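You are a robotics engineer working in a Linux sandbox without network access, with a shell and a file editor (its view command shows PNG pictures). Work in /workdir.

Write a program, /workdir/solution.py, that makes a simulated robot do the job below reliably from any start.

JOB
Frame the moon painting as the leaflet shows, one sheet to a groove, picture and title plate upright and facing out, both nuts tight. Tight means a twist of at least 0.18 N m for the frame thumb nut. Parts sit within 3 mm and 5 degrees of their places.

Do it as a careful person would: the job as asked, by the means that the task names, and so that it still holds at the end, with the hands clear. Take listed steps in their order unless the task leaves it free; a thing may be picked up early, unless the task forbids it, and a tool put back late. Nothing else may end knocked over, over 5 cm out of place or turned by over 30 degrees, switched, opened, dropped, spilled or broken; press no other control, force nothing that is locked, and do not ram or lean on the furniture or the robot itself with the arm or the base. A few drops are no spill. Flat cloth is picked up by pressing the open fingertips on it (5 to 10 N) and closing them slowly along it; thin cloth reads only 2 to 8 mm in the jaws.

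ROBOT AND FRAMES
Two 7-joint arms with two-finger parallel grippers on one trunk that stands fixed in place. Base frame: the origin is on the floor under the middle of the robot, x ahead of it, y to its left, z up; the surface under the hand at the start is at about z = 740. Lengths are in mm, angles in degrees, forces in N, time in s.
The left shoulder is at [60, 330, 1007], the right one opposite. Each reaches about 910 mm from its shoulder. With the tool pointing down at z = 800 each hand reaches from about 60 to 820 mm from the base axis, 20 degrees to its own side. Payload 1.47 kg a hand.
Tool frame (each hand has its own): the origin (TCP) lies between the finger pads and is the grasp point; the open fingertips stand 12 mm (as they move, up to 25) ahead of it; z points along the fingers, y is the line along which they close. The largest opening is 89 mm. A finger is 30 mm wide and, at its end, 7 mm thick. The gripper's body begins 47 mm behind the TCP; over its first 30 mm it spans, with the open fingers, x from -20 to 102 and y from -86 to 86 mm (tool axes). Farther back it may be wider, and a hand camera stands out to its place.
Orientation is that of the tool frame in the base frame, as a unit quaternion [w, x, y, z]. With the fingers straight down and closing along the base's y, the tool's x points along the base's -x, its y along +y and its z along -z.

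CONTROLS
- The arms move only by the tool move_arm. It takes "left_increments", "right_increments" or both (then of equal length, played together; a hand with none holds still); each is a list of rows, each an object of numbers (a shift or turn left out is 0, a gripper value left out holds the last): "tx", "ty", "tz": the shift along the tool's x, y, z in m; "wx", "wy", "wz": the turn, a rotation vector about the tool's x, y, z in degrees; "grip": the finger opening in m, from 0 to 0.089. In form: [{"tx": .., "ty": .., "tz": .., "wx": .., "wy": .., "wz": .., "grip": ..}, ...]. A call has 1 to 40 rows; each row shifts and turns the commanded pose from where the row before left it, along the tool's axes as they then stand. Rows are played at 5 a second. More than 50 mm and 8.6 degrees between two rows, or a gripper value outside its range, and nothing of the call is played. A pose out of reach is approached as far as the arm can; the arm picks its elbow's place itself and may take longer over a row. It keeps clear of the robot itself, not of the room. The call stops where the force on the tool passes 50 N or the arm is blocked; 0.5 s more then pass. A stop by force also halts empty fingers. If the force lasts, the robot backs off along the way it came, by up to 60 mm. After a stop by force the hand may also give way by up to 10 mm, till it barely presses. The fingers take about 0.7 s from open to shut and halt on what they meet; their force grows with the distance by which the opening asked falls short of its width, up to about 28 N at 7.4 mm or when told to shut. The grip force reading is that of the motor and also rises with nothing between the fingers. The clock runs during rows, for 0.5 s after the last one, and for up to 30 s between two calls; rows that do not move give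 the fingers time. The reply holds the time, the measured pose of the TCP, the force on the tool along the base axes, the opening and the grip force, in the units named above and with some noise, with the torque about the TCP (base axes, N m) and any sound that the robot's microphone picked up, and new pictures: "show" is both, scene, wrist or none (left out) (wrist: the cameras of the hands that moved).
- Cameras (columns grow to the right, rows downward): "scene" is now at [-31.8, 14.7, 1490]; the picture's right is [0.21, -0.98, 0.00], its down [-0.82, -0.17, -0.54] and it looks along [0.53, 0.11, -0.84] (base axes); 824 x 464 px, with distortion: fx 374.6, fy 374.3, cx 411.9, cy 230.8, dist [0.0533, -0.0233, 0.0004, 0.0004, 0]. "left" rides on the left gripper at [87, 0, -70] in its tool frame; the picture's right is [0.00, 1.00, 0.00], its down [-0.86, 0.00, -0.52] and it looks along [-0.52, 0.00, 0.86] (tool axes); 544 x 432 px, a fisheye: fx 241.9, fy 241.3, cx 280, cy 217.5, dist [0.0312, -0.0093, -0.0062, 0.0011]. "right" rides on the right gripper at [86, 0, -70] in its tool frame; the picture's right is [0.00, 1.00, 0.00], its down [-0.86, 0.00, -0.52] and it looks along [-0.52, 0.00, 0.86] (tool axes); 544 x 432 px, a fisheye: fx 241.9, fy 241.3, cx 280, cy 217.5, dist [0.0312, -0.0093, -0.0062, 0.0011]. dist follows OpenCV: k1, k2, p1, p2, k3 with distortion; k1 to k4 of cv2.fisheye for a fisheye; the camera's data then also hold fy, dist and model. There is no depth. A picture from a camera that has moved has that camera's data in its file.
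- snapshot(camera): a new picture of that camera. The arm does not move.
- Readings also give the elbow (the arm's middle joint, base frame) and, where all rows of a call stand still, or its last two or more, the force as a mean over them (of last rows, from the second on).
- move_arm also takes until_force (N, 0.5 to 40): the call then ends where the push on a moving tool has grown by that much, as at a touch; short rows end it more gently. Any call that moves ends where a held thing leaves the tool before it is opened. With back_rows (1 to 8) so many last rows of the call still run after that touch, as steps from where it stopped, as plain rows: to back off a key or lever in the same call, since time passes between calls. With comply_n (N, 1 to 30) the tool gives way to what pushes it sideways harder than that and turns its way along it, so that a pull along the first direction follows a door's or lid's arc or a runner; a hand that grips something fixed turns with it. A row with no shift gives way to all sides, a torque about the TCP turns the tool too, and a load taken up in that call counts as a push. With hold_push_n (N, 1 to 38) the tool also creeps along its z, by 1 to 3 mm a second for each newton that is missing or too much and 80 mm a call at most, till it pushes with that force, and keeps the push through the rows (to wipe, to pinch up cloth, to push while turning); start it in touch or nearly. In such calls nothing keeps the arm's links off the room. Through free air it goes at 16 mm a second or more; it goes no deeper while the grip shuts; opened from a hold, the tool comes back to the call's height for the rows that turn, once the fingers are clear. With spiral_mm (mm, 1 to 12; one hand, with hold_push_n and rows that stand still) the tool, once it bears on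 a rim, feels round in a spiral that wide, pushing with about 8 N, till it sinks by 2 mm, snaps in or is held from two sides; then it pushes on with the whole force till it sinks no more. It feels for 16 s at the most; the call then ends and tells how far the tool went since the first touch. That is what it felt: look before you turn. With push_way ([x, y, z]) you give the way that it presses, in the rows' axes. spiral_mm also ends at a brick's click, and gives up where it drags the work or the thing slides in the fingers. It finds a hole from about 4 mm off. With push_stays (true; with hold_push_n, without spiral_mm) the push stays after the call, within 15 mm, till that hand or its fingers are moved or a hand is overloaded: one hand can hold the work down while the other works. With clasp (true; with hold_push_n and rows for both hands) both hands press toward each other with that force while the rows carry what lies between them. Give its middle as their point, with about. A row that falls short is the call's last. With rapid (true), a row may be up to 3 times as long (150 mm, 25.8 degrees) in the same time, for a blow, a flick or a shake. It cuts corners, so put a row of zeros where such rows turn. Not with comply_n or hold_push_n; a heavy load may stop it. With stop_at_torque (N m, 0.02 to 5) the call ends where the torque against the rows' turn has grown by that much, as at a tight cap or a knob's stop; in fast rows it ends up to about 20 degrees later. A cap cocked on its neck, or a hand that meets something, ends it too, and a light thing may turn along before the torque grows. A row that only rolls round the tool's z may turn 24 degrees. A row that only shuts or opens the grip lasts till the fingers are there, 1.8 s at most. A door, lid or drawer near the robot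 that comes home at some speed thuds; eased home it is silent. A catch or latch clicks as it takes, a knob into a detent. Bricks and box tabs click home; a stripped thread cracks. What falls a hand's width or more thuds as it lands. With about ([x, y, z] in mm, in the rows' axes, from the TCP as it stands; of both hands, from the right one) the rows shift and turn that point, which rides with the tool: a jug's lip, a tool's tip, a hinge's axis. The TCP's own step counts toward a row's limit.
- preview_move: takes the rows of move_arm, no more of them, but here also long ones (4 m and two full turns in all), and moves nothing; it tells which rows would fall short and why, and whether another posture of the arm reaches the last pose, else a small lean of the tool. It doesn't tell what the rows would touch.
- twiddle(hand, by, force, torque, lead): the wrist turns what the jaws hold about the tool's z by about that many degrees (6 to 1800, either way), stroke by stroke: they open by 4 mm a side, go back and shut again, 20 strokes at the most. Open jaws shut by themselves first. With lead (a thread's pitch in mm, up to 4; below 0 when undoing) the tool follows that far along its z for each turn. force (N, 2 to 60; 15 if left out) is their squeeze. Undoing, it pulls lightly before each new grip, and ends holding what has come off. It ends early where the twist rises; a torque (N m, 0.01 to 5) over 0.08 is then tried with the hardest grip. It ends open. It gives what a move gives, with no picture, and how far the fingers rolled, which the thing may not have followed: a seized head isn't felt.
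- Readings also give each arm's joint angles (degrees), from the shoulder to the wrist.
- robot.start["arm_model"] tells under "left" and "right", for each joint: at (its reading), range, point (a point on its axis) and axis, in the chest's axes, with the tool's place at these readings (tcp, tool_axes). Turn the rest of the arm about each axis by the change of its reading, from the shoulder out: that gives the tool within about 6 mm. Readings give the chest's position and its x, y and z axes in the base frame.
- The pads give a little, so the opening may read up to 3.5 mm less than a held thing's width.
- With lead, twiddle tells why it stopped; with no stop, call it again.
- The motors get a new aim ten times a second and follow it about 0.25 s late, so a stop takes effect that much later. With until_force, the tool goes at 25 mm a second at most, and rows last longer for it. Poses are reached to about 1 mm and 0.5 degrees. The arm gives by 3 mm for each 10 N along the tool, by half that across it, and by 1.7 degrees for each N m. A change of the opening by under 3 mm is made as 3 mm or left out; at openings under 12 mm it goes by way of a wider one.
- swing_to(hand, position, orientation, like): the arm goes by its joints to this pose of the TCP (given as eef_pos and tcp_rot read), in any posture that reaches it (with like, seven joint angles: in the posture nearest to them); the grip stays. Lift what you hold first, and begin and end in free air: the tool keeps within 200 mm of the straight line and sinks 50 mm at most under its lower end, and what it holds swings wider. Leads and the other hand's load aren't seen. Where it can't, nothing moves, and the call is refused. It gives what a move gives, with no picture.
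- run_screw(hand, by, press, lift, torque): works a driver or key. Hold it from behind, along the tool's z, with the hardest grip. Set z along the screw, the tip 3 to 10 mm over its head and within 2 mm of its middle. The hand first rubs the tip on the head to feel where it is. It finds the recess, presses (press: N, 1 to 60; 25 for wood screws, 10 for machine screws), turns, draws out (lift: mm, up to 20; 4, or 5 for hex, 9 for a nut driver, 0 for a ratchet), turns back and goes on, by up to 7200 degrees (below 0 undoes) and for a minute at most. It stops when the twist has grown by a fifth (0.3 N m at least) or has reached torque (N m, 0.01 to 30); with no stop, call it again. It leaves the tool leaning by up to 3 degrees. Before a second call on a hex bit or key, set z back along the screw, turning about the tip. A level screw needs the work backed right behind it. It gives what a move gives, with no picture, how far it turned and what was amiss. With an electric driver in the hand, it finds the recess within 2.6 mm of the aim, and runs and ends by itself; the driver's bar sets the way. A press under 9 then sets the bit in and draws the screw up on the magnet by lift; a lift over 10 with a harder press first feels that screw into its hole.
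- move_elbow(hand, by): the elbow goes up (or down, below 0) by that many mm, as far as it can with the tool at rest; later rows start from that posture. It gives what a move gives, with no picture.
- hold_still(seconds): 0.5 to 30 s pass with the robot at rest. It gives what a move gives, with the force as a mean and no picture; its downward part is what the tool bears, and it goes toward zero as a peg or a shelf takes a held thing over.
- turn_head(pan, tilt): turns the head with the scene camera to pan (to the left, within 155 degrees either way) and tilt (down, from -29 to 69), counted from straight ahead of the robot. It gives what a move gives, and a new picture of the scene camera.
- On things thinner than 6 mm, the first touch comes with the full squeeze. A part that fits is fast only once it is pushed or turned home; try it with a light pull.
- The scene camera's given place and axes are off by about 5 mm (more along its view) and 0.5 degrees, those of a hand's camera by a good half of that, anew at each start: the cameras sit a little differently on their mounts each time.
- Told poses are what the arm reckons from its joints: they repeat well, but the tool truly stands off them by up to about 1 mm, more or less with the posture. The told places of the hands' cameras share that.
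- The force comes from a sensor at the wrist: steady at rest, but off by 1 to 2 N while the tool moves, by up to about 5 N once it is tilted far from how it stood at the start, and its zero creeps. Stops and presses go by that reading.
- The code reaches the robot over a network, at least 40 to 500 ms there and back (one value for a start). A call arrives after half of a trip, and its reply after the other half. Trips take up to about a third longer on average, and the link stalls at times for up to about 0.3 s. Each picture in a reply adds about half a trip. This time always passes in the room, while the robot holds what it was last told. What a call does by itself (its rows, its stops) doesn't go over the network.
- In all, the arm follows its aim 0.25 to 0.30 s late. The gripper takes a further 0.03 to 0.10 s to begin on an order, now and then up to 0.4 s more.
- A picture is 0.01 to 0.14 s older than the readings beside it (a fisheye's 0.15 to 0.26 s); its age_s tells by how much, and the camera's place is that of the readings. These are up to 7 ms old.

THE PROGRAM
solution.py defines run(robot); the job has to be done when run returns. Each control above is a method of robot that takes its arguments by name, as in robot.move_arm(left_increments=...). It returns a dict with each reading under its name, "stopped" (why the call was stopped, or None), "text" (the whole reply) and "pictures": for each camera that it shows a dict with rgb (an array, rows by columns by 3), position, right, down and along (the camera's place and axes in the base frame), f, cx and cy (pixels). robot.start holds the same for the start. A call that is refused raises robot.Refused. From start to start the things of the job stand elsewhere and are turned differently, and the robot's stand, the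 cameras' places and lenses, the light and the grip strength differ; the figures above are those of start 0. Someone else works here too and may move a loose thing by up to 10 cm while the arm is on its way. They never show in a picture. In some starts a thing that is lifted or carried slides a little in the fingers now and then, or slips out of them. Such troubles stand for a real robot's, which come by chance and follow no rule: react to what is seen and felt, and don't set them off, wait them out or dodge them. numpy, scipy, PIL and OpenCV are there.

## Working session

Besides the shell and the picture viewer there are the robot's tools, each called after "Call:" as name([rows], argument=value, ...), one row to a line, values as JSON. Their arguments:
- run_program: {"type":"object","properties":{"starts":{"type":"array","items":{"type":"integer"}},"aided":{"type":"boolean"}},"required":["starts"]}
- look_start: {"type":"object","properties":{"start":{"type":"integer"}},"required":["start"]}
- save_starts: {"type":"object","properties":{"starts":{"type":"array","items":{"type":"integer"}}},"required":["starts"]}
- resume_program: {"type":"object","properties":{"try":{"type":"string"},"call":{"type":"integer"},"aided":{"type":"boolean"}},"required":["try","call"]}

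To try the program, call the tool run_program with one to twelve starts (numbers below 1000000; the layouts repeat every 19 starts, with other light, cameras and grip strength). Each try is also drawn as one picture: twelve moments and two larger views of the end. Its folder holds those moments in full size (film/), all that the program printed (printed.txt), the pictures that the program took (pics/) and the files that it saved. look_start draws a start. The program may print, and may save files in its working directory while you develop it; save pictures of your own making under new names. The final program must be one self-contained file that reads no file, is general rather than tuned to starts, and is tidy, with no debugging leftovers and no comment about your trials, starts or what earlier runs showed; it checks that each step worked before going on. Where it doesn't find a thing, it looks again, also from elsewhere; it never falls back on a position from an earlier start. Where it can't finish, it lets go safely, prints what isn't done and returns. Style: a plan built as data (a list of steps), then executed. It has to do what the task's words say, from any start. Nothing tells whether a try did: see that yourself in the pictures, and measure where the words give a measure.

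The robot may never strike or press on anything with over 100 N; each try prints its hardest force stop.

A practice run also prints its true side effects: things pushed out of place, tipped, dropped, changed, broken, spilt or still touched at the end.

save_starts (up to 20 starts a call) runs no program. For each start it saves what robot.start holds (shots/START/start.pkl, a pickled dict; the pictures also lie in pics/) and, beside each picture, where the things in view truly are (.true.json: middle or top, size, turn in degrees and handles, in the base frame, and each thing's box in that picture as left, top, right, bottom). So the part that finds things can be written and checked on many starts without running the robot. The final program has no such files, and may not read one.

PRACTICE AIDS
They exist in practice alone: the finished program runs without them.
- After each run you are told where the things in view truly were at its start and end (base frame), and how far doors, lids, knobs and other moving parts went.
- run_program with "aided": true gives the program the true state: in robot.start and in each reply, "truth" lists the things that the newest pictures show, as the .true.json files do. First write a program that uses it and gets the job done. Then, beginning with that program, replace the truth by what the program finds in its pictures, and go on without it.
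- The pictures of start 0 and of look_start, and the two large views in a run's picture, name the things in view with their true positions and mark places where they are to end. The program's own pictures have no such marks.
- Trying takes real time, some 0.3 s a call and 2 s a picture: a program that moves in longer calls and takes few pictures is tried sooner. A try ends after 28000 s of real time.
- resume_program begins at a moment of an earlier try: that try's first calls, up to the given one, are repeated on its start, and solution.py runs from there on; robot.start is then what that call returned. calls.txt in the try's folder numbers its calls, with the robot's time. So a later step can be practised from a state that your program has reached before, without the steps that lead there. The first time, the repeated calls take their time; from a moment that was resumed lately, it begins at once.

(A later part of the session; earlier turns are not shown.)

Call:
run_program(starts=[91,92,93,94,95,96,97,98,99,100,101,102], aided=true)

```text
start 91: the program ran to its end; ended at 934 s after 327 calls; force stops 0; side effects: none; picture: runs/042_start91/film.png
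truly, at the start (base frame, mm): frame foot middle [470.0, 101.0, 829.0], turned -88.0 degrees; grooved frame side middle [335.0, 397.0, 808.0], turned -165.0 degrees; grooved frame side middle [293.0, 10.0, 808.0], turned 100.0 degrees; backing board middle [487.0, 391.0, 808.0], turned -88.0 degrees; moon painting middle [407.0, -192.0, 808.0], turned -88.0 degrees; window mount middle [387.0, 388.0, 808.0], turned -88.0 degrees; acrylic pane middle [513.0, -188.0, 808.0], turned -88.0 degrees; frame top rail middle [350.0, 129.0, 759.0], turned 90.0 degrees; title plate middle [332.0, -94.0, 767.0], turned -88.0 degrees; frame thumb nut middle [453.0, 257.0, 759.0], turned 9.0 degrees; frame thumb nut middle [412.0, -43.0, 759.0], turned 63.0 degrees; picture frame board middle [440.0, 100.0, 757.0], turned -88.0 degrees; picture frame leaflet middle [743.0, 66.0, 873.0], turned -90.0 degrees
truly, at the end (base frame, mm): frame foot middle [472.0, 99.0, 829.0], turned -90.0 degrees; grooved frame side middle [479.0, 180.0, 824.0], turned -90.0 degrees; grooved frame side middle [480.0, 18.0, 824.0], turned 90.0 degrees; moon painting middle [483.0, 99.0, 826.0], turned -90.0 degrees; window mount middle [477.0, 98.0, 826.0], turned -90.0 degrees; acrylic pane middle [470.0, 99.0, 826.0], turned -90.0 degrees; frame top rail middle [480.0, 100.0, 887.0], turned 90.0 degrees; title plate middle [440.0, 98.0, 779.0], turned -90.0 degrees; frame thumb nut middle [479.0, 183.0, 901.0], turned -9.0 degrees; frame thumb nut middle [480.0, 16.0, 901.0], turned -2.0 degrees

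start 92: the program ran to its end; ended at 1182 s after 420 calls; force stops 1, the hardest at 50 N; side effects: none; picture: runs/042_start92/film.png
truly, at the start (base frame, mm): frame foot middle [515.0, 110.0, 829.0], turned -90.0 degrees; grooved frame side middle [720.0, -72.0, 758.0], turned -97.0 degrees; grooved frame side middle [634.0, 207.0, 808.0], turned -100.0 degrees; backing board middle [542.0, 400.0, 808.0], turned -90.0 degrees; moon painting middle [442.0, -180.0, 808.0], turned -90.0 degrees; window mount middle [442.0, 400.0, 808.0], turned -90.0 degrees; acrylic pane middle [547.0, -180.0, 808.0], turned -90.0 degrees; frame top rail middle [392.0, 63.0, 759.0], turned -69.0 degrees; title plate middle [370.0, -80.0, 767.0], turned -90.0 degrees; frame thumb nut middle [376.0, 276.0, 759.0], turned 80.0 degrees; frame thumb nut middle [313.0, 215.0, 750.0], turned 16.0 degrees; picture frame board middle [485.0, 110.0, 757.0], turned -90.0 degrees
truly, at the end (base frame, mm): frame foot middle [514.0, 110.0, 829.0], turned -91.0 degrees; grooved frame side middle [520.0, 28.0, 824.0], turned 89.0 degrees; grooved frame side middle [524.0, 191.0, 824.0], turned -92.0 degrees; moon painting middle [526.0, 109.0, 826.0], turned -91.0 degrees; window mount middle [519.0, 110.0, 826.0], turned -91.0 degrees; acrylic pane middle [512.0, 109.0, 826.0], turned -91.0 degrees; frame top rail middle [523.0, 109.0, 887.0], turned -91.0 degrees; title plate middle [482.0, 111.0, 779.0], turned -91.0 degrees; frame thumb nut middle [524.0, 193.0, 901.0], turned -26.0 degrees; frame thumb nut middle [520.0, 26.0, 901.0], turned 60.0 degrees

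start 93: the program ran to its end; ended at 1198 s after 361 calls; force stops 0; side effects: none; picture: runs/042_start93/film.png
truly, at the start (base frame, mm): frame foot middle [470.0, 149.0, 829.0], turned -90.0 degrees; grooved frame side middle [580.0, 404.0, 808.0], turned -59.0 degrees; grooved frame side middle [581.0, 161.0, 808.0], turned -143.0 degrees; backing board middle [495.0, 439.0, 808.0], turned -90.0 degrees; moon painting middle [400.0, -142.0, 808.0], turned -90.0 degrees; window mount middle [395.0, 438.0, 808.0], turned -90.0 degrees; acrylic pane middle [505.0, -141.0, 808.0], turned -90.0 degrees; frame top rail middle [352.0, 134.0, 759.0], turned 104.0 degrees; title plate middle [327.0, -42.0, 767.0], turned -90.0 degrees; frame thumb nut middle [371.0, 324.0, 759.0], turned 23.0 degrees; frame thumb nut middle [382.0, -26.0, 759.0], turned 144.0 degrees; picture frame board middle [440.0, 149.0, 757.0], turned -90.0 degrees; picture frame leaflet middle [778.0, 148.0, 873.0], turned -79.0 degrees
truly, at the end (base frame, mm): frame foot middle [472.0, 146.0, 829.0], turned -91.0 degrees; grooved frame side middle [481.0, 228.0, 824.0], turned -91.0 degrees; grooved frame side middle [478.0, 64.0, 824.0], turned 88.0 degrees; moon painting middle [484.0, 146.0, 826.0], turned -91.0 degrees; window mount middle [477.0, 147.0, 826.0], turned -91.0 degrees; acrylic pane middle [470.0, 145.0, 826.0], turned -91.0 degrees; frame top rail middle [480.0, 145.0, 887.0], turned 89.0 degrees; title plate middle [439.0, 146.0, 779.0], turned -91.0 degrees; frame thumb nut middle [481.0, 229.0, 901.0], turned 125.0 degrees; frame thumb nut middle [478.0, 63.0, 901.0], turned 110.0 degrees
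left nut: the nut is not where it was; looking again.

start 94: the program ran to its end; ended at 916 s after 315 calls; force stops 0; side effects: none; picture: runs/042_start94/film.png
truly, at the start (base frame, mm): frame foot middle [513.0, 141.0, 829.0], turned -90.0 degrees; grooved frame side middle [332.0, 395.0, 808.0], turned 31.0 degrees; grooved frame side middle [620.0, 93.0, 808.0], turned 133.0 degrees; backing board middle [540.0, 431.0, 808.0], turned -90.0 degrees; moon painting middle [441.0, -149.0, 808.0], turned -90.0 degrees; window mount middle [440.0, 431.0, 808.0], turned -90.0 degrees; acrylic pane middle [546.0, -149.0, 808.0], turned -90.0 degrees; frame top rail middle [374.0, 109.0, 759.0], turned 85.0 degrees; title plate middle [369.0, -50.0, 767.0], turned -90.0 degrees; frame thumb nut middle [391.0, 313.0, 759.0], turned 27.0 degrees; frame thumb nut middle [616.0, -14.0, 759.0], turned 121.0 degrees; picture frame board middle [483.0, 141.0, 757.0], turned -90.0 degrees; picture frame leaflet middle [808.0, 110.0, 873.0], turned -87.0 degrees
truly, at the end (base frame, mm): frame foot middle [514.0, 140.0, 829.0], turned -90.0 degrees; grooved frame side middle [521.0, 222.0, 824.0], turned -90.0 degrees; grooved frame side middle [522.0, 59.0, 824.0], turned 90.0 degrees; moon painting middle [526.0, 140.0, 826.0], turned -90.0 degrees; window mount middle [519.0, 140.0, 826.0], turned -90.0 degrees; acrylic pane middle [512.0, 140.0, 826.0], turned -90.0 degrees; frame top rail middle [522.0, 141.0, 887.0], turned 90.0 degrees; title plate middle [482.0, 140.0, 779.0], turned -89.0 degrees; frame thumb nut middle [521.0, 224.0, 901.0], turned 114.0 degrees; frame thumb nut middle [522.0, 57.0, 901.0], turned -169.0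 degrees

start 95: the program ran to its end; ended at 2321 s after 1277 calls; force stops 0; side effects: none; picture: runs/042_start95/film.png
truly, at the start (base frame, mm): frame foot middle [422.0, 89.0, 829.0], turned -89.0 degrees; grooved frame side middle [595.0, 52.0, 791.0], turned 90.0 degrees; grooved frame side middle [597.0, -87.0, 789.0], turned 1.0 degrees; backing board middle [445.0, 379.0, 808.0], turned -89.0 degrees; moon painting middle [353.0, -202.0, 808.0], turned -89.0 degrees; window mount middle [345.0, 378.0, 808.0], turned -89.0 degrees; acrylic pane middle [458.0, -201.0, 808.0], turned -89.0 degrees; frame top rail middle [283.0, 79.0, 759.0], turned 92.0 degrees; title plate middle [279.0, -103.0, 767.0], turned -89.0 degrees; frame thumb nut middle [318.0, 220.0, 759.0], turned 105.0 degrees; frame thumb nut middle [487.0, -101.0, 759.0], turned 19.0 degrees; picture frame board middle [392.0, 88.0, 757.0], turned -89.0 degrees; picture frame leaflet middle [710.0, 122.0, 873.0], turned -93.0 degrees
truly, at the end (base frame, mm): frame foot middle [427.0, 88.0, 829.0], turned -90.0 degrees; grooved frame side middle [435.0, 170.0, 824.0], turned -90.0 degrees; grooved frame side middle [435.0, 7.0, 824.0], turned 90.0 degrees; moon painting middle [439.0, 89.0, 826.0], turned -90.0 degrees; window mount middle [432.0, 88.0, 826.0], turned -90.0 degrees; acrylic pane middle [425.0, 88.0, 826.0], turned -90.0 degrees; frame top rail middle [436.0, 88.0, 887.0], turned 90.0 degrees; title plate middle [280.0, -103.0, 767.0], turned -89.0 degrees; frame thumb nut middle [436.0, 171.0, 901.0], turned -175.0 degrees; frame thumb nut middle [487.0, -100.0, 759.0], turned 17.0 degrees
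left nut: it slipped out of the left hand; looking again.
left nut: the nut does not go in; looking again.
left nut: the nut is not where it was; looking again.
left nut: the nut does not go in; looking again.
left nut: it slipped out of the left hand; looking again.
left nut: the nut does not go in; looking again.
left nut: the nut is not where it was; looking again.
left nut: the nut does not go in; looking again.
left nut: the nut does not go in; looking again.
left nut: the nut is not on its seat; looking again.
left nut: the nut does not go in; looking again.
Stopped: the step "left nut" keeps failing. Not done: left nut, left nut tight, right nut, right nut tight, title plate.

start 96: the program ran to its end; ended at 924 s after 312 calls; force stops 0; side effects: none; picture: runs/042_start96/film.png
truly, at the start (base frame, mm): frame foot middle [570.0, 110.0, 829.0], turned -92.0 degrees; grooved frame side middle [397.0, 174.0, 808.0], turned 112.0 degrees; grooved frame side middle [400.0, 85.0, 808.0], turned 5.0 degrees; backing board middle [605.0, 399.0, 808.0], turned -92.0 degrees; moon painting middle [489.0, -178.0, 808.0], turned -92.0 degrees; window mount middle [505.0, 402.0, 808.0], turned -92.0 degrees; acrylic pane middle [595.0, -180.0, 808.0], turned -92.0 degrees; frame top rail middle [455.0, 113.0, 759.0], turned -92.0 degrees; title plate middle [420.0, -76.0, 767.0], turned -92.0 degrees; frame thumb nut middle [570.0, 280.0, 759.0], turned 95.0 degrees; frame thumb nut middle [478.0, -33.0, 759.0], turned -145.0 degrees; picture frame board middle [540.0, 111.0, 757.0], turned -92.0 degrees; picture frame leaflet middle [846.0, 138.0, 873.0], turned -90.0 degrees
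truly, at the end (base frame, mm): frame foot middle [571.0, 111.0, 829.0], turned -93.0 degrees; grooved frame side middle [583.0, 192.0, 824.0], turned -94.0 degrees; grooved frame side middle [574.0, 29.0, 824.0], turned 87.0 degrees; moon painting middle [582.0, 110.0, 826.0], turned -93.0 degrees; window mount middle [576.0, 110.0, 826.0], turned -93.0 degrees; acrylic pane middle [568.0, 112.0, 826.0], turned -93.0 degrees; frame top rail middle [579.0, 111.0, 887.0], turned -93.0 degrees; title plate middle [539.0, 113.0, 779.0], turned -93.0 degrees; frame thumb nut middle [584.0, 194.0, 901.0], turned 76.0 degrees; frame thumb nut middle [574.0, 27.0, 901.0], turned 2.0 degrees

start 97: the program ran to its end; ended at 1307 s after 375 calls; force stops 0; side effects: none; picture: runs/042_start97/film.png
truly, at the start (base frame, mm): frame foot middle [464.0, 81.0, 829.0], turned -91.0 degrees; grooved frame side middle [653.0, -74.0, 788.0], turned 175.0 degrees; grooved frame side middle [437.0, -93.0, 808.0], turned 142.0 degrees; backing board middle [495.0, 371.0, 808.0], turned -91.0 degrees; moon painting middle [387.0, -208.0, 808.0], turned -91.0 degrees; window mount middle [395.0, 372.0, 808.0], turned -91.0 degrees; acrylic pane middle [492.0, -209.0, 808.0], turned -91.0 degrees; frame top rail middle [349.0, 83.0, 759.0], turned -91.0 degrees; title plate middle [316.0, -107.0, 767.0], turned -91.0 degrees; frame thumb nut middle [449.0, 223.0, 759.0], turned -109.0 degrees; frame thumb nut middle [574.0, 10.0, 759.0], turned 177.0 degrees; picture frame board middle [434.0, 82.0, 757.0], turned -91.0 degrees
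truly, at the end (base frame, mm): frame foot middle [466.0, 80.0, 829.0], turned -92.0 degrees; grooved frame side middle [472.0, -2.0, 824.0], turned 89.0 degrees; grooved frame side middle [476.0, 161.0, 824.0], turned -92.0 degrees; moon painting middle [477.0, 79.0, 826.0], turned -92.0 degrees; window mount middle [471.0, 81.0, 826.0], turned -92.0 degrees; acrylic pane middle [464.0, 79.0, 826.0], turned -92.0 degrees; frame top rail middle [474.0, 80.0, 887.0], turned -92.0 degrees; title plate middle [434.0, 81.0, 779.0], turned -92.0 degrees; frame thumb nut middle [472.0, -4.0, 901.0], turned 7.0 degrees; frame thumb nut middle [476.0, 163.0, 901.0], turned 64.0 degrees

start 98: the program ran to its end; ended at 961 s after 322 calls; force stops 0; side effects: none; picture: runs/042_start98/film.png
truly, at the start (base frame, mm): frame foot middle [471.0, 204.0, 829.0], turned -90.0 degrees; grooved frame side middle [579.0, 298.0, 808.0], turned -168.0 degrees; grooved frame side middle [441.0, 25.0, 808.0], turned 64.0 degrees; backing board middle [501.0, 494.0, 808.0], turned -90.0 degrees; moon painting middle [396.0, -85.0, 808.0], turned -90.0 degrees; window mount middle [401.0, 495.0, 808.0], turned -90.0 degrees; acrylic pane middle [501.0, -86.0, 808.0], turned -90.0 degrees; frame top rail middle [356.0, 205.0, 759.0], turned -90.0 degrees; title plate middle [325.0, 15.0, 767.0], turned -90.0 degrees; frame thumb nut middle [384.0, 350.0, 759.0], turned -100.0 degrees; frame thumb nut middle [290.0, 97.0, 759.0], turned -7.0 degrees; picture frame board middle [441.0, 204.0, 757.0], turned -90.0 degrees
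truly, at the end (base frame, mm): frame foot middle [470.0, 204.0, 829.0], turned -90.0 degrees; grooved frame side middle [478.0, 285.0, 824.0], turned -90.0 degrees; grooved frame side middle [479.0, 122.0, 824.0], turned 90.0 degrees; moon painting middle [482.0, 203.0, 826.0], turned -90.0 degrees; window mount middle [475.0, 204.0, 826.0], turned -90.0 degrees; acrylic pane middle [468.0, 204.0, 826.0], turned -90.0 degrees; frame top rail middle [478.0, 204.0, 887.0], turned 90.0 degrees; title plate middle [438.0, 204.0, 779.0], turned -90.0 degrees; frame thumb nut middle [478.0, 287.0, 901.0], turned -117.0 degrees; frame thumb nut middle [479.0, 120.0, 901.0], turned 66.0 degrees

start 99: the program ran to its end; ended at 972 s after 330 calls; force stops 0; side effects: none; picture: runs/042_start99/film.png
truly, at the start (base frame, mm): frame foot middle [465.0, 110.0, 829.0], turned -90.0 degrees; grooved frame side middle [563.0, 323.0, 808.0], turned 174.0 degrees; grooved frame side middle [499.0, -65.0, 808.0], turned 6.0 degrees; backing board middle [492.0, 400.0, 808.0], turned -90.0 degrees; moon painting middle [392.0, -180.0, 808.0], turned -90.0 degrees; window mount middle [392.0, 400.0, 808.0], turned -90.0 degrees; acrylic pane middle [497.0, -180.0, 808.0], turned -90.0 degrees; frame top rail middle [370.0, 76.0, 759.0], turned -94.0 degrees; title plate middle [320.0, -80.0, 767.0], turned -90.0 degrees; frame thumb nut middle [414.0, 284.0, 759.0], turned -105.0 degrees; frame thumb nut middle [263.0, -30.0, 749.0], turned -72.0 degrees; picture frame board middle [435.0, 110.0, 757.0], turned -90.0 degrees; picture frame leaflet middle [795.0, 113.0, 873.0], turned -106.0 degrees
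truly, at the end (base frame, mm): frame foot middle [468.0, 110.0, 829.0], turned -91.0 degrees; grooved frame side middle [477.0, 192.0, 824.0], turned -91.0 degrees; grooved frame side middle [475.0, 29.0, 824.0], turned 90.0 degrees; moon painting middle [479.0, 110.0, 826.0], turned -91.0 degrees; window mount middle [472.0, 110.0, 826.0], turned -91.0 degrees; acrylic pane middle [466.0, 111.0, 826.0], turned -91.0 degrees; frame top rail middle [476.0, 110.0, 887.0], turned -91.0 degrees; title plate middle [436.0, 111.0, 779.0], turned -90.0 degrees; frame thumb nut middle [477.0, 194.0, 901.0], turned -118.0 degrees; frame thumb nut middle [475.0, 27.0, 901.0], turned -88.0 degrees

start 100: the program ran to its end; ended at 1241 s after 479 calls; force stops 0; side effects: none; picture: runs/042_start100/film.png
truly, at the start (base frame, mm): frame foot middle [456.0, 88.0, 829.0], turned -90.0 degrees; grooved frame side middle [299.0, 312.0, 808.0], turned 98.0 degrees; grooved frame side middle [576.0, 124.0, 808.0], turned 85.0 degrees; backing board middle [485.0, 378.0, 808.0], turned -90.0 degrees; moon painting middle [380.0, -201.0, 808.0], turned -90.0 degrees; window mount middle [385.0, 379.0, 808.0], turned -90.0 degrees; acrylic pane middle [486.0, -202.0, 808.0], turned -90.0 degrees; frame top rail middle [341.0, 89.0, 759.0], turned -90.0 degrees; title plate middle [309.0, -101.0, 767.0], turned -90.0 degrees; frame thumb nut middle [364.0, 235.0, 759.0], turned -34.0 degrees; frame thumb nut middle [258.0, 76.0, 753.0], turned -34.0 degrees; picture frame board middle [426.0, 88.0, 757.0], turned -90.0 degrees; picture frame leaflet middle [740.0, 118.0, 873.0], turned -91.0 degrees
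truly, at the end (base frame, mm): frame foot middle [458.0, 86.0, 829.0], turned -91.0 degrees; grooved frame side middle [467.0, 167.0, 824.0], turned -92.0 degrees; grooved frame side middle [464.0, 5.0, 824.0], turned 90.0 degrees; moon painting middle [469.0, 85.0, 826.0], turned -91.0 degrees; window mount middle [462.0, 86.0, 826.0], turned 89.0 degrees; acrylic pane middle [456.0, 85.0, 826.0], turned -91.0 degrees; frame top rail middle [465.0, 86.0, 887.0], turned -91.0 degrees; title plate middle [426.0, 87.0, 779.0], turned -91.0 degrees; frame thumb nut middle [467.0, 170.0, 901.0], turned -52.0 degrees; frame thumb nut middle [464.0, 3.0, 901.0], turned 177.0 degrees
mount: it slipped out of the left hand; looking again.

start 101: the program ran to its end; ended at 1132 s after 361 calls; force stops 0; side effects: none; picture: runs/042_start101/film.png
truly, at the start (base frame, mm): frame foot middle [516.0, 165.0, 829.0], turned -89.0 degrees; grooved frame side middle [624.0, 196.0, 808.0], turned 159.0 degrees; grooved frame side middle [553.0, 13.0, 808.0], turned -2.0 degrees; backing board middle [537.0, 455.0, 808.0], turned -89.0 degrees; moon painting middle [448.0, -126.0, 808.0], turned -89.0 degrees; window mount middle [437.0, 454.0, 808.0], turned -89.0 degrees; acrylic pane middle [553.0, -124.0, 808.0], turned -89.0 degrees; frame top rail middle [401.0, 163.0, 759.0], turned -89.0 degrees; title plate middle [374.0, -28.0, 767.0], turned -89.0 degrees; frame thumb nut middle [434.0, 326.0, 759.0], turned -133.0 degrees; frame thumb nut middle [656.0, 113.0, 751.0], turned 86.0 degrees; picture frame board middle [486.0, 164.0, 757.0], turned -89.0 degrees
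truly, at the end (base frame, mm): frame foot middle [515.0, 165.0, 829.0], turned -91.0 degrees; grooved frame side middle [524.0, 246.0, 824.0], turned -91.0 degrees; grooved frame side middle [522.0, 83.0, 824.0], turned 89.0 degrees; moon painting middle [526.0, 165.0, 826.0], turned -91.0 degrees; window mount middle [519.0, 165.0, 826.0], turned -91.0 degrees; acrylic pane middle [513.0, 164.0, 826.0], turned -91.0 degrees; frame top rail middle [523.0, 165.0, 887.0], turned -91.0 degrees; title plate middle [483.0, 165.0, 779.0], turned -91.0 degrees; frame thumb nut middle [524.0, 248.0, 901.0], turned 32.0 degrees; frame thumb nut middle [522.0, 81.0, 901.0], turned 149.0 degrees

start 102: the program ran to its end; ended at 1095 s after 360 calls; force stops 0; side effects: none; picture: runs/042_start102/film.png
truly, at the start (base frame, mm): frame foot middle [515.0, 218.0, 829.0], turned -91.0 degrees; grooved frame side middle [689.0, 102.0, 785.0], turned 166.0 degrees; grooved frame side middle [342.0, 206.0, 808.0], turned -149.0 degrees; backing board middle [546.0, 508.0, 808.0], turned -91.0 degrees; moon painting middle [439.0, -71.0, 808.0], turned -91.0 degrees; window mount middle [446.0, 509.0, 808.0], turned -91.0 degrees; acrylic pane middle [544.0, -72.0, 808.0], turned -91.0 degrees; frame top rail middle [400.0, 219.0, 759.0], turned -91.0 degrees; title plate middle [368.0, 30.0, 767.0], turned -91.0 degrees; frame thumb nut middle [413.0, 371.0, 759.0], turned 83.0 degrees; frame thumb nut middle [507.0, 16.0, 759.0], turned 99.0 degrees; picture frame board middle [485.0, 218.0, 757.0], turned -91.0 degrees
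truly, at the end (base frame, mm): frame foot middle [516.0, 220.0, 829.0], turned -91.0 degrees; grooved frame side middle [523.0, 138.0, 824.0], turned 90.0 degrees; grooved frame side middle [525.0, 301.0, 824.0], turned -91.0 degrees; moon painting middle [527.0, 219.0, 826.0], turned -91.0 degrees; window mount middle [521.0, 220.0, 826.0], turned -91.0 degrees; acrylic pane middle [514.0, 219.0, 826.0], turned -91.0 degrees; frame top rail middle [525.0, 219.0, 887.0], turned 90.0 degrees; title plate middle [484.0, 220.0, 779.0], turned -90.0 degrees; frame thumb nut middle [525.0, 303.0, 901.0], turned -41.0 degrees; frame thumb nut middle [523.0, 136.0, 901.0], turned 80.0 degrees
```

```bash
cd /workdir && grep -n "TAKE\|SAY\|LOWER\|NEAR\|FOUND\|twid" runs/042_start95/log.txt | sed -n '18,110p' | cut -c1-170
```

```text
224:[189] TAKE rail left lean 0>0 slant 0 op 64  w 40 cost 0.0 at [-109.4   -7.5    6.6] tilt 0 to [ 39.2   2.1 135. ] t0 cpu 35
248:[204] LOWER rail True aim [-0. -0.] at [ 0.1 -0.4 -0.1] turn [-0.9 -0.1  0. ]
260:[207] TAKE nut left lean 0>0 slant 0 op 46  w 26 cost 0.0 at [-72.1 133.4   7.3] tilt 0 to [ 38.8  85.5 155.3] t0 cpu 38
267:[216] SAY left nut: it slipped out of the left hand; looking again.
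333:[244] FOUND [('nut', [93.0, -190.0, 7.0], 0, True), ('nut', [-112.0, 113.0, 7.0], 0, True)] missing []
334:[245] TAKE nut left lean 0>0 slant 0 op 46  w 26 cost 0.0 at [-111.8  113.4    6.8] tilt 0 to [ 39.2  85.4 155.7] t0 cpu 50
373:[261] LOWER nut False aim [0. 0.] at [0.9 0.1 5.2] turn [-0.  -0.2  0.1]
391:[266] LOWER nut False aim [-0.9 -0.1] at [-0.4 -0.8  4.9] turn [0.1 0.3 0.1]
409:[271] LOWER nut False aim [-1.  1.] at [-0.5  0.5  4.9] turn [-0.1 -0.3 -0.4]
427:[276] LOWER nut False aim [-2.5  0.3] at [-2.8  0.5  5.1] turn [0.2 0.  0.1]
445:[281] LOWER nut False aim [-2.3 -0.1] at [-1.9 -0.3  4.8] turn [ 0.1 -0.3  0.1]
459:[286] LOWER nut False aim [ 0.6 -0.8] at [ 1.8 -1.2  5.1] turn [ 0.  -0.2  0.2]
477:[291] LOWER nut False aim [0.  1.5] at [0.9 1.2 4.7] turn [ 0.  -0.2  0.1]
495:[296] LOWER nut False aim [-0.3 -1. ] at [-0.4 -1.5  4.9] turn [-0.1 -0.2 -0.3]
509:[301] LOWER nut False aim [-1.2  1.7] at [-0.6  2.5  4.5] turn [-0.1  0.1  0.1]
523:[306] LOWER nut False aim [-1.4  0.9] at [-1.   1.   4.5] turn [-0.2 -0.   0.2]
541:[311] LOWER nut False aim [ 0.3 -0.9] at [ 1.  -0.7  4.8] turn [ 0.2 -0.2 -0.3]
559:[316] LOWER nut False aim [1.5 1.1] at [2.8 0.7 4.4] turn [-0.2 -0.2  0.2]
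560:[317] SAY left nut: the nut does not go in; looking again.
574:[350] FOUND [('nut', [93.0, -190.0, 7.0], 0, True), ('nut', [-112.0, 114.0, 7.0], 0, True)] missing []
575:[351] TAKE nut left lean 0>0 slant 0 op 46  w 26 cost 0.0 at [-111.9  114.5    6.7] tilt 0 to [ 40.1  85.1 155.5] t0 cpu 61
580:[357] SAY left nut: the nut is not where it was; looking again.
591:[384] FOUND [('nut', [93.0, -190.0, 7.0], 0, True), ('nut', [-112.0, 115.0, 7.0], 0, True)] missing []
593:[386] TAKE nut left lean 0>0 slant 0 op 46  w 26 cost 0.0 at [-112.   114.5    6.8] tilt 0 to [ 39.9  85.2 155.5] t0 cpu 69
623:[401] LOWER nut False aim [ 0. -0.] at [ 0.3 -0.2  6. ] turn [ 0.3  0.3 -0.3]
637:[406] LOWER nut False aim [-0.9  0.3] at [-1.   0.4  5.9] turn [-0.1 -0.4  0.2]
643:[411] LOWER nut False aim [0.4 0.8] at [0.6 0.3 5.8] turn [ 0.3  0.2 -0.1]
657:[416] LOWER nut False aim [-0.8 -0.8] at [-0.2 -1.2  5.6] turn [-0.1 -0.5 -0.2]
671:[421] LOWER nut False aim [ 1.8 -0.1] at [ 2.3 -0.1  5.9] turn [ 0.5 -0.  -0.2]
685:[426] LOWER nut False aim [-0.3  1.7] at [0.3 1.2 5.6] turn [-0.1 -0.1  0.3]
699:[431] LOWER nut False aim [-2.3 -0.5] at [-1.8 -0.4  5.6] turn [ 0.4  0.1 -0.1]
713:[436] LOWER nut False aim [ 0.9 -1.1] at [ 1.7 -1.2  5.4] turn [-0.  -0.2 -0.1]
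719:[441] LOWER nut False aim [-1.4  1.7] at [-1.3  1.3  5.3] turn [ 0.3  0.2 -0.1]
725:[446] LOWER nut False aim [1.7 1.4] at [1.6 1.3 5.3] turn [-0.1 -0.1  0.4]
739:[451] LOWER nut False aim [-1.3 -1.3] at [-0.6 -1.6  5.1] turn [-0.2  0.   0.1]
757:[456] LOWER nut False aim [ 0.4 -1.6] at [ 1.  -1.   5.2] turn [0.1 0.1 0.1]
758:[457] SAY left nut: the nut does not go in; looking again.
760:[458] SAY left nut: it slipped out of the left hand; looking again.
771:[485] FOUND [('nut', [93.0, -190.0, 7.0], 0, True), ('nut', [-111.0, 115.0, 7.0], 0, True)] missing []
772:[486] TAKE nut left lean 0>0 slant 0 op 46  w 26 cost 0.0 at [-110.9  115.1    6.8] tilt 0 to [ 40.9  85.  155.6] t0 cpu 80
792:[500] LOWER nut False aim [-0.  0.] at [ 1.  -0.2  5.8] turn [-0.1 -0.1 -0.3]
806:[505] LOWER nut False aim [-1.   0.1] at [-0.3 -0.6  5.3] turn [-0.  -0.   0.1]
820:[510] LOWER nut False aim [-0.8  1.1] at [-0.7  1.6  5.6] turn [-0.1 -0.3 -0.2]
834:[515] LOWER nut False aim [-0.4  0.6] at [0.4 0.6 5.1] turn [ 0.3 -0.2 -0.1]
852:[520] LOWER nut False aim [-2.3  0.1] at [-1.7  0.5  5.2] turn [-0.4 -0.4  0.3]
870:[525] LOWER nut False aim [-1.3 -1. ] at [-0.4 -1.7  5.2] turn [ 0.3 -0.  -0. ]
888:[530] LOWER nut False aim [1.4 0.8] at [1.6 0.5 4.9] turn [ 0.1 -0.   0.3]
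902:[535] LOWER nut False aim [-2.5 -0.9] at [-2.1 -1.2  4.9] turn [-0.2 -0.1 -0. ]
920:[540] LOWER nut False aim [ 0.5 -1.4] at [ 1.4 -1.9  4.8] turn [ 0.1 -0.2 -0.1]
938:[545] LOWER nut False aim [-1.   0.4] at [-0.2  0.7  5.2] turn [-0.1 -0.1  0.2]
956:[550] LOWER nut False aim [0.4 2.1] at [1.3 1.9 4.7] turn [0.1 0.3 0.1]
974:[555] LOWER nut False aim [-1.6 -0.4] at [-0.8 -0.1  4.7] turn [ 0.1 -0.3  0.2]
975:[556] SAY left nut: the nut does not go in; looking again.
989:[589] FOUND [('nut', [93.0, -190.0, 7.0], 0, True), ('nut', [-112.0, 115.0, 7.0], 180, False)] missing []
1049:[604] NEAR nut False v [165, 166, 167, 168] at [-112.1  115.3    7.4] tilt 180 []
1050:[604] SAY left nut: the nut is not where it was; looking again.
1060:[630] FOUND [('nut', [93.0, -190.0, 7.0], 0, True), ('nut', [-68.0, 29.0, 7.0], 0, True)] missing []
1061:[631] TAKE nut left lean 0>0 slant 0 op 46  w 26 cost 0.0 at [-68.1  29.5   6.8] tilt 0 to [ 41.7  84.6 155.6] t0 cpu 99
1080:[644] LOWER nut False aim [-0.  0.] at [ 0.7 -0.1  5.5] turn [-0.3 -0.  -0. ]
1098:[649] LOWER nut False aim [-0.9  0. ] at [-0.9  0.   5.2] turn [ 0.1 -0.3  0.1]
1116:[654] LOWER nut False aim [-0.2  0.8] at [ 0.3 -0.1  5.2] turn [-0.1 -0.3 -0.1]
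1134:[659] LOWER nut False aim [-0.6  1.5] at [-0.1  1.5  5. ] turn [-0.1 -0.2  0. ]
1152:[664] LOWER nut False aim [-0.6 -1.3] at [-0.1 -2.1  4.8] turn [0.1 0.  0.2]
1170:[669] LOWER nut False aim [1.6 0.5] at [2.2 0.9 4.9] turn [-0.2 -0.4 -0.5]
1188:[674] LOWER nut False aim [-2.4 -0.1] at [-2.4 -0.2  4.7] turn [-0.1 -0.2  0.2]
1206:[679] LOWER nut False aim [ 1.6 -0.8] at [ 2.4 -1.1  4.6] turn [0.2 0.1 0.2]
1224:[684] LOWER nut False aim [-1.4 -0.6] at [-0.4 -1.2  4.3] turn [-0.1 -0.4  0.1]
1242:[689] LOWER nut False aim [-2.   1.5] at [-1.4  1.2  4.6] turn [-0.1 -0.6  0.3]
1260:[694] LOWER nut False aim [0.5 1.5] at [0.9 0.9 3.9] turn [-0.  -0.1 -0.1]
1278:[699] LOWER nut False aim [ 0.8 -1.2] at [ 1.4 -2.2  4.3] turn [ 0.1 -0.6  0.3]
1279:[700] SAY left nut: the nut does not go in; looking again.
1285:[733] FOUND [('nut', [93.0, -190.0, 7.0], 0, True), ('nut', [-69.0, 29.0, 7.0], 0, True)] missing []
1287:[735] TAKE nut left lean 0>0 slant 0 op 46  w 26 cost 0.0 at [-68.5  28.9   6.7] tilt 0 to [ 42.6  84.2 155.5] t0 cpu 107
1310:[748] LOWER nut False aim [0. 0.] at [ 1.  -0.1  5.8] turn [ 0.4 -0.4  0.1]
1328:[753] LOWER nut False aim [-1.  0.] at [-0.1 -0.1  5.8] turn [-0.1 -0.2  0.1]
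1346:[758] LOWER nut False aim [-1.6  0.3] at [-1.1  0.   5.5] turn [ 0.1 -0.1 -0.3]
1364:[763] LOWER nut False aim [-0.6  1.4] at [0.  1.4 5.6] turn [-0.  -0.3  0.2]
1382:[768] LOWER nut False aim [-0.6 -1.4] at [-0.1 -1.8  5.3] turn [ 0.   0.1 -0.3]
1400:[773] LOWER nut False aim [1.4 0.6] at [1.5 0.4 5.3] turn [0.1 0.2 0.1]
1418:[778] LOWER nut False aim [-2.5 -0.6] at [-2.2 -1.1  4.8] turn [-0.3 -0.2  0.1]
1432:[783] LOWER nut False aim [-2.   1.4] at [-1.8  1.2  5.1] turn [ 0.1 -0.  -0.3]
1446:[788] LOWER nut False aim [ 0.8 -1.3] at [ 1.1 -1.6  5.1] turn [-0.2 -0.2  0.3]
1464:[793] LOWER nut False aim [-0.9 -0.6] at [-0.3 -0.9  5. ] turn [ 0.2 -0.1 -0.3]
1482:[798] LOWER nut False aim [0.6 2. ] at [0.6 2.1 4.9] turn [-0.2 -0.2  0.1]
1500:[803] LOWER nut False aim [-1.2  1.7] at [-0.3  0.9  4.8] turn [ 0.2 -0.2 -0.2]
1501:[804] SAY left nut: the nut does not go in; looking again.
1515:[837] FOUND [('nut', [93.0, -190.0, 7.0], 0, True), ('nut', [-68.0, 27.0, 7.0], 0, True)] missing []
1516:[838] TAKE nut left lean 0>0 slant 0 op 46  w 26 cost 0.0 at [-67.5  27.1   6.8] tilt 0 to [ 43.9  83.8 155.6] t0 cpu 117
1540:[852] LOWER nut False aim [-0.  0.] at [ 0.5 -0.   5.6] turn [ 0.3 -0.5  0. ]
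1554:[857] LOWER nut False aim [-1.  0.] at [-0.2 -0.1  5.8] turn [-0.2 -0.4  0.4]
1572:[862] LOWER nut False aim [-1.7  0.3] at [-0.8 -0.   5.5] turn [-0.  -0.3  0. ]
1601:[869] LOWER nut False aim [1.4 0.1] at [1.9 0.3 5.9] turn [-0.2  0.1  0.1]
1615:[874] LOWER nut False aim [-0.5  1.6] at [0.5 2.  4.9] turn [-0.1 -0.  -0. ]
```

```bash
cd /workdir && grep -n "50 N\|force on the tool pass\|blocked" runs/042_start92/log.txt | cut -c1-260; grep -n "TAKE\|SAY" runs/042_start92/log.txt | cut -c1-170
```

```text
781:[268]   t890 l move 2  p [307.4 216.5 772.9] F [-0.1 -0.4  0.3] T [0.09, 0.0, 0.04] op 26.0 elb 1301 stopped in row 2: the force on the tool passed its limit at 50 N (the readings are from after the stop) 
504:[41] TAKE side left lean 0>0 slant 0 op 60  w 36 cost 0.0 at [149.   96.9  55.9] tilt 0 to [37.8 81.9 72. ] t0 cpu 77
537:[58] TAKE side right lean 15>15 slant 0 op 49  w 25 cost 3.6 at [ 234.2 -182.8    6.1] tilt 90 to [-70.  70.  18.] t90 cpu 81
552:[87] TAKE side left lean 45>45 slant 0 op 49  w 25 cost 1.5 at [-69.8  68.7  18.3] tilt 90 to [-70.  90.  56.] t0 cpu 86
566:[115] TAKE side left lean 0>0 slant 0 op 60  w 36 cost 0.0 at [-70.1  89.6  56.1] tilt 0 to [ 37.4 -81.9  71.8] t0 cpu 87
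583:[133] TAKE backing board left lean 0>0 slant 0 op 28  w 2 cost 0.0 at [ 57.2 290.6  56.3] tilt 4 to [46.2 -0.7 74.1] t0 cpu 88
597:[150] TAKE painting right lean 10>10 slant 0 op 28  w 2 cost 0.0 at [ -43.5 -290.3   56.5] tilt 4 to [39.6 -0.7 74. ] t0 cpu 88
619:[167] TAKE mount left lean 0>0 slant 0 op 28  w 2 cost 0.0 at [-42.5 290.4  56.3] tilt 2 to [33.8 -1.4 74.1] t0 cpu 89
641:[184] TAKE pane right lean 10>10 slant 0 op 28  w 2 cost 0.0 at [  62.2 -289.9   56.8] tilt 3 to [26.9 -0.5 74. ] t0 cpu 89
655:[201] TAKE rail left lean 0>0 slant 0 op 64  w 40 cost 0.0 at [-93.2 -46.8   6.7] tilt 0 to [ 36.7  -0.7 135.1] t0 cpu 89
699:[231] TAKE nut left lean 0>0 slant 0 op 46  w 26 cost 0.0 at [-109.2  166.3    7. ] tilt 0 to [ 38.   83.2 155. ] t0 cpu 94
777:[262] TAKE nut left lean 14>15 slant 0 op 46  w 26 cost 0.7 at [-171.8  105.    -2.2] tilt 28 to [ 35.9 -83.6 155.2] t0 cpu 95
857:[307] TAKE plate right lean 30>30 slant 0 op 80  w 60 cost 0.0 at [-115.3 -190.    15.3] tilt 3 to [-3.5 -1.2 27.4] t0 cpu 99
```

```bash
cd /workdir && sed -n 258,392p runs/042_start95/log.txt | grep -v "fitted\|sup 0.[0-5]" | cut -c1-200 | head -60; sed -n 770,800p runs/042_start92/log.txt | cut -c1-200
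```

```text
[207] shows_seated RAIL v [54] sup 0.84 n 123 d [ 0.2 -0.8  0.4] 0.1 err [-0.9 -1.2 -0.8] tilt 0.1/0
[207] TAKE nut left lean 0>0 slant 0 op 46  w 26 cost 0.0 at [-72.1 133.4   7.3] tilt 0 to [ 38.8  85.5 155.3] t0 cpu 38
[209]   t584 l move 2  p [318.5 220.3 830.1] F [-0.4  0.6  0.4] T [-0.11, -0.06, -0.01] op 46.1 elb 1296  
[210] sight NUT v [55] sup 0.96 n 74 d [-0.4  0.6  0. ] 0.0 err [-0.4  0.5 -1.1] tilt 0.0/0
[212]   t589 l move 7 until_=5 p [318.3 220.7 778.5] F [-0.6  0.4  0.3] T [-0.08, -0.07, -0.02] op 46.1 elb 1304  
[213] sight NUT v [56] sup 0.86 n 74 d [-0.3  0.4 -0. ] 0.0 err [-0.6  0.9 -1.2] tilt 0.0/0
[214]   t591 l move 2  p [318.2 220.9 778.6] F [-0.1  0.   0.4] T [-0.03, -0.06, -0.02] op 25.6 elb 1304  
[216]   t595 l move 13  p [321.6 219.3 957.9] F [-0.4  0.6  0.2] T [-0.11, -0.08, -0.02] op 0.0 elb 1270 stopped in row 9: the held thing left the tool 
[216] SAY left nut: it slipped out of the left hand; looking again.
[219]   t600 l move 2  p [ 358.8  357.3 1020.1] F [-0.7  0.1  0.7] T [-0.03, -0.11, -0.02] op 88.7 elb 1268  
[233]   t638 r move 2  p [ 365.5 -182.2 1020.8] F [0.1 0.  0.1] T [0.01, 0.03, -0.01] op 88.4 elb 1292  
[244] foot/recover FOOT v [57, 58, 59] sup 0.84 n 3049 d [ 0.3 -0.1  0.7] 0.2 err [ 0.3 -0.6 -0.7] tilt 0.2/0
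[244] foot/recover FOOT v [57, 58, 59] sup 0.84 n 3046 d [ 0.  -5.9  0.1] 0.0 err [ 0.3 -0.5 -0.5] tilt 0.2/0
[244] foot/recover FOOT v [57, 58, 59] sup 0.84 n 3035 d [-0.2  5.9  0.1] 0.1 err [ 0.3 -0.6 -0.5] tilt 0.2/0
[244] foot/recover FOOT v [57, 58, 59] sup 0.60 n 3018 d [-0.  -1.4  0. ] 0.1 err [ 0.2 11.1 -0.6] tilt 0.2/0
[244] FOUND [('nut', [93.0, -190.0, 7.0], 0, True), ('nut', [-112.0, 113.0, 7.0], 0, True)] missing []
[245] TAKE nut left lean 0>0 slant 0 op 46  w 26 cost 0.0 at [-111.8  113.4    6.8] tilt 0 to [ 39.2  85.4 155.7] t0 cpu 50
[246]   t683 l move 2  p [ 280.2  570.4 1096.2] F [-0.5  0.3  0.3] T [-0.06, -0.07, -0.02] op 46.1 elb 1271  
[248] sight NUT v [69] sup 0.66 n 74 d [ 0.7  1.6 -0.1] 0.0 err [ 1.3  1.  -1.7] tilt 0.0/180
[250]   t694 l move 7 until_=5 p [279.7 201.2 778.2] F [-0.7  0.1  0.5] T [-0.03, -0.11, -0.02] op 46.1 elb 1285  
[252]   t695 l move 1 until_=5 p [282.  201.4 778.1] F [-0.3  0.3  0.4] T [-0.07, -0.04, -0.02] op 46.1 elb 1285  
[253]   t697 l move 2  p [281.7 201.4 778. ] F [-0.4 -0.1  0.6] T [-0.01, -0.05, -0.02] op 25.6 elb 1285  
[256]   t706 l move 3 until_=4 p [430.  173.7 942.1] F [-0.4 -0.4  0.1] T [0.04, -0.07, -0.01] op 25.6 elb 1304  
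[257] foot/line_up FOOT v [71] sup 0.84 n 189 d [ 0.  -0.3  0.3] 0.1 err [ 0.2 -0.9 -1.1] tilt 0.0/0
[257] foot/line_up FOOT v [71] sup 0.84 n 189 d [-3.   0.4  0.2] 2.0 err [ 0.2 -0.7 -0.9] tilt 0.0/0
[257] foot/line_up FOOT v [71] sup 0.78 n 184 d [ 0.  -4.5  0.2] 0.0 err [ 0.1  0.6 -0.9] tilt 0.0/0
[257] foot/line_up FOOT v [71] sup 0.75 n 192 d [-0.1  1.   0.2] 0.0 err [ 0.2 -5.9 -0.9] tilt 0.1/0
[257] foot/line_up FOOT v [71] sup 0.66 n 205 d [-0.1 -0.5  0.2] 0.0 err [-0.1 11.7 -0.9] tilt 0.1/0
[257] foot/line_up FOOT v [71] sup 0.68 n 193 d [-0.1  0.6  0.2] 0.0 err [  0.4 -13.2  -0.9] tilt 0.1/0
[257] foot/line_up FOOT v [71] sup 0.62 n 217 d [-0.1 -0.1  0.2] 0.0 err [-0.3 19.  -0.9] tilt 0.1/0
[257] foot/line_up FOOT v [71] sup 0.64 n 190 d [-0.1  0.5  0.2] 0.0 err [  0.5 -20.4  -0.9] tilt 0.1/0
[257] foot/line_up FOOT v [71] sup 0.60 n 186 d [-0.1 -0.1  0.2] 0.0 
[258]   t709 l move 3 until_=4 p [429.7 173.6 945.5] F [-0.6  0.   0. ] T [-0.02, -0.09, -0.02] op 25.6 elb 1304  
[259] foot/line_up FOOT v [72] sup 0.83 n 190 d [-0.3 -0.2  0.4] 0.1 err [-0.1 -1.  -1. ] tilt 0.1/0
[259] foot/line_up FOOT v [72] sup 0.82 n 190 d [-3.   0.1  0.2] 2.0 err [-0.1 -1.1 -0.8] tilt 0.1/0
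[259] foot/line_up FOOT v [72] sup 0.72 n 201 d [-0.1 -0.1  0.2] 0.0 err [-0.2  4.9 -0.8] tilt 0.1/0
[259] foot/line_up FOOT v [72] sup 0.73 n 193 d [-0.1  0.9  0.2] 0.0 err [-0.  -6.1 -0.8] tilt 0.1/0
[259] foot/line_up FOOT v [72] sup 0.65 n 206 d [-0.1 -0.2  0.2] 0.0 err [-0.4 11.8 -0.8] tilt 0.1/0
[259] foot/line_up FOOT v [72] sup 0.67 n 194 d [-0.1  0.1  0.2] 0.0 err [  0.1 -13.9  -0.8] tilt 0.1/0
[259] foot/line_up FOOT v [72] sup 0.60 n 219 d [-0.1 -0.3  0.2] 0.0 err [-0.5 18.6 -0.8] tilt 0.1/0
[259] foot/line_up FOOT v [72] sup 0.64 n 192 d [-0.1 -0.4  0.2] 0.0 err [  0.3 -21.4  -0.8] tilt 0.1/0
[259] foot/line_up FOOT v [72] sup 0.60 n 186 d [-0.1  0.   0.2] 0.0 
[260]   t712 l move 7 until_=3.5 p [430.5 173.  934.7] F [0.1 0.  0.9] T [-0.05, -0.04, -0.02] op 25.6 elb 1304 stopped in row 6: TOUCH 
[261]   t714 l move 3 hold_p=8.0 p [430.7 172.9 934.7] F [-3.3  1.4  8.4] T [0.02, 0.04, -0.02] op 25.6 elb 1304  
[261] LOWER nut False aim [0. 0.] at [0.9 0.1 5.2] turn [-0.  -0.2  0.1]
[263]   t716 l move 3 until_=4 p [429.8 173.1 945.4] F [-0.2  0.1  0.3] T [-0.05, -0.03, -0.02] op 25.6 elb 1304  
[264] foot/line_up FOOT v [73] sup 0.84 n 187 d [ 0.4 -0.   0.3] 0.1 err [ 0.3 -1.  -1. ] tilt 0.0/0
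[264] foot/line_up FOOT v [73] sup 0.84 n 187 d [-3.   0.1  0.2] 2.0 err [ 0.2 -1.1 -0.9] tilt 0.0/0
[264] foot/line_up FOOT v [73] sup 0.81 n 183 d [ 0.  -5.1  0.1] 0.0 err [ 0.2 -0.2 -0.9] tilt 0.1/0
[264] foot/line_up FOOT v [73] sup 0.75 n 192 d [-0.1  0.7  0.2] 0.0 err [ 0.3 -6.4 -0.8] tilt 0.1/0
[264] foot/line_up FOOT v [73] sup 0.64 n 205 d [-0.1  0.3  0.2] 0.0 err [-0.  12.3 -0.9] tilt 0.0/0
[264] foot/line_up FOOT v [73] sup 0.67 n 193 d [-0.1 -0.2  0.2] 0.0 err [  0.4 -14.2  -0.8] tilt 0.0/0
[264] foot/line_up FOOT v [73] sup 0.60 n 216 d [-0.1 -0.2  0.2] 0.0 err [-0.1 18.8 -0.9] tilt 0.0/0
[264] foot/line_up FOOT v [73] sup 0.62 n 191 d [-0.1 -0.   0.2] 0.0 err [  0.6 -21.   -0.8] tilt 0.0/0
[264] foot/line_up FOOT v [73] sup 0.60 n 185 d [-0.1  0.3  0.2] 0.0 
[265]   t719 l move 7 until_=3.5 p [429.9 171.6 934.4] F [-0.4 -0.2  0.8] T [0.0, -0.08, -0.02] op 25.6 elb 1304 stopped in row 7: TOUCH 
[266]   t721 l move 3 hold_p=8.0 p [430.1 171.5 934.3] F [-3.3  1.1  8.4] T [0.06, 0.02, -0.01] op 25.6 elb 1304  
[266] LOWER nut False aim [-0.9 -0.1] at [-0.4 -0.8  4.9] turn [0.1 0.3 0.1]
[268]   t723 l move 3 until_=4 p [430.4 172.2 946.1] F [-0.2  0.2 -0.1] T [-0.05, -0.02, -0.02] op 25.6 elb 1304  
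[256]   t713 l move 7 until_=5 p [521.8 192.7 926.7] F [ 0.1 -0.3  0.6] T [0.06, 0.0, 0.02] op 43.6 elb 1295  
[257]   t776 l twid 0 by=1300 force=15 torque=0.25 lead=1.0 p [522.6 193.  923.5] F [ 0.  -0.4  0.3] T [0.07, 0.0, 0.02] op 38.8 elb 1294  
[258]   t836 l twid 0 by=1300 force=15 torque=0.25 lead=1.0 p [522.6 193.4 921.1] F [ 0.1 -0.4  0.4] T [0.07, 0.01, 0.02] op 38.4 elb 1293  
[259]   t873 l twid 0 by=1300 force=15 torque=0.25 lead=1.0 p [522.9 193.9 920.5] F [ 0.1 -0.3  0.8] T [0.06, 0.01, 0.02] op 38.8 elb 1294 the twist at the wrist rose to the torque asked for 
[260]   t875 l move 2  p [522.9 193.9 920.5] F [ 0.  -0.3  0.9] T [0.06, 0.0, 0.02] op 43.6 elb 1294  
[262] foot/shows_seated FOOT v [68] sup 0.90 n 166 d [0.2 1.  0.2] 0.3 err [ 0.2 -0.8 -0.7] tilt 0.0/0
[262] shows_seated NUT v [68] sup 0.70 n 74 d [-0.4  0.5  0.1] 0.0 err [-0.5  0.4 -0.6] tilt 0.0/0
[262] TAKE nut left lean 14>15 slant 0 op 46  w 26 cost 0.7 at [-171.8  105.    -2.2] tilt 28 to [ 35.9 -83.6 155.2] t0 cpu 95
[264] sight NUT v [69] sup 0.80 n 74 d [-0.2 -0.2 -0. ] 0.4 err [ 0.6 -0.5 -0.2] tilt 27.9/25
[266]   t888 l move 8 until_=5 p [307.7 216.3 771. ] F [-0.1 -0.5  0.8] T [0.09, 0.01, 0.05] op 43.6 elb 1302  
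[267] sight NUT v [70] sup 0.82 n 79 d [-0.3 -0.1  0.2] 0.7 err [ 0.4 -0.6  0. ] tilt 27.3/25
[268]   t890 l move 2  p [307.4 216.5 772.9] F [-0.1 -0.4  0.3] T [0.09, 0.0, 0.04] op 26.0 elb 1301 stopped in row 2: the force on the tool passed its limit at 50 N (the readings are from after the s
[271]   t898 l move 3 until_=4 p [523.5  31.9 944.3] F [ 0.2 -0.8  0.5] T [0.17, 0.02, 0.01] op 26.0 elb 1272  
[272] foot/line_up FOOT v [71] sup 0.89 n 137 d [ 0.7  0.2 -0.1] 0.1 err [ 0.8 -0.6 -1. ] tilt 0.0/0
[272] foot/line_up FOOT v [71] sup 0.74 n 137 d [-0.  -0.4 -0.1] 0.0 err [ 0.9  5.  -1.1] tilt 0.0/0
[272] foot/line_up FOOT v [71] sup 0.77 n 138 d [-0.  -0.8 -0.1] 0.0 err [ 2.8 -6.3  1.9] tilt 0.0/0
[272] foot/line_up FOOT v [71] sup 0.71 n 131 d [-0.  -0.2 -0. ] 0.0 err [ 0.9 12.3 -1.1] tilt 0.0/0
[272] foot/line_up FOOT v [71] sup 0.78 n 133 d [-0.   0.7 -0.1] 0.0 err [  2.7 -11.9   1.9] tilt 0.0/0
[272] foot/line_up FOOT v [71] sup 0.71 n 126 d [-0.   0.1 -0. ] 0.0 err [ 1.  19.5 -1.1] tilt 0.0/0
[272] foot/line_up FOOT v [71] sup 0.83 n 120 d [-0.   0.1 -0.1] 0.0 err [  2.7 -19.5   1.9] tilt 0.0/0
[272] foot/line_up FOOT v [71] sup 0.69 n 120 d [-0.   0.2 -0. ] 0.0 
[272] foot/line_up FOOT v [71] sup 0.84 n 118 d [-0.  -0.  -0.1] 0.0 
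[272] held v 71 sup 0.72 n 79 x1 d [1.  0.2 1.1] [ 0.   0.1 -0. ] err [1.1 0.8 0.4] tilt 0.1/3
[273]   t901 l move 6 until_=3.5 p [523.2  31.7 934.2] F [-0.1 -0.9  0.6] T [0.19, -0.02, 0.02] op 26.0 elb 1271 stopped in row 5: TOUCH 
[274]   t902 l move 3 hold_p=8.0 p [523.7  31.6 934. ] F [-1.8  1.4  8.8] T [0.22, 0.09, 0.0] op 26.0 elb 1271  
[274] LOWER nut False aim [-0. -0.] at [ 0.5 -0.   5.1] turn [-0.1 -0.3  0. ]
[276]   t905 l move 3 until_=4 p [523.1  30.9 944.8] F [-0.1 -1.1  0.7] T [0.22, -0.02, 0.01] op 26.0 elb 1272  
[277] foot/line_up FOOT v [72] sup 0.91 n 137 d [ 0.1  0.2 -0.1] 0.0 err [ 0.9 -0.3 -1.1] tilt 0.0/0
[277] held v 72 sup 0.61 n 75 x3 d [-0.6  0.4  0.2] [-0.   0.4 -0. ] err [ 1.   0.2 -0.2] tilt 0.5/3
[278]   t908 l move 7 until_=3.5 p [522.3  33.  930.7] F [ 0.  -0.9  1.5] T [0.16, -0.11, 0.03] op 26.0 elb 1272 stopped in row 7: TOUCH 
[278] LOWER nut True aim [-1.  0.] at [-0.7  0.3  1.9] turn [-0.1 -0.3 -0. ]
```

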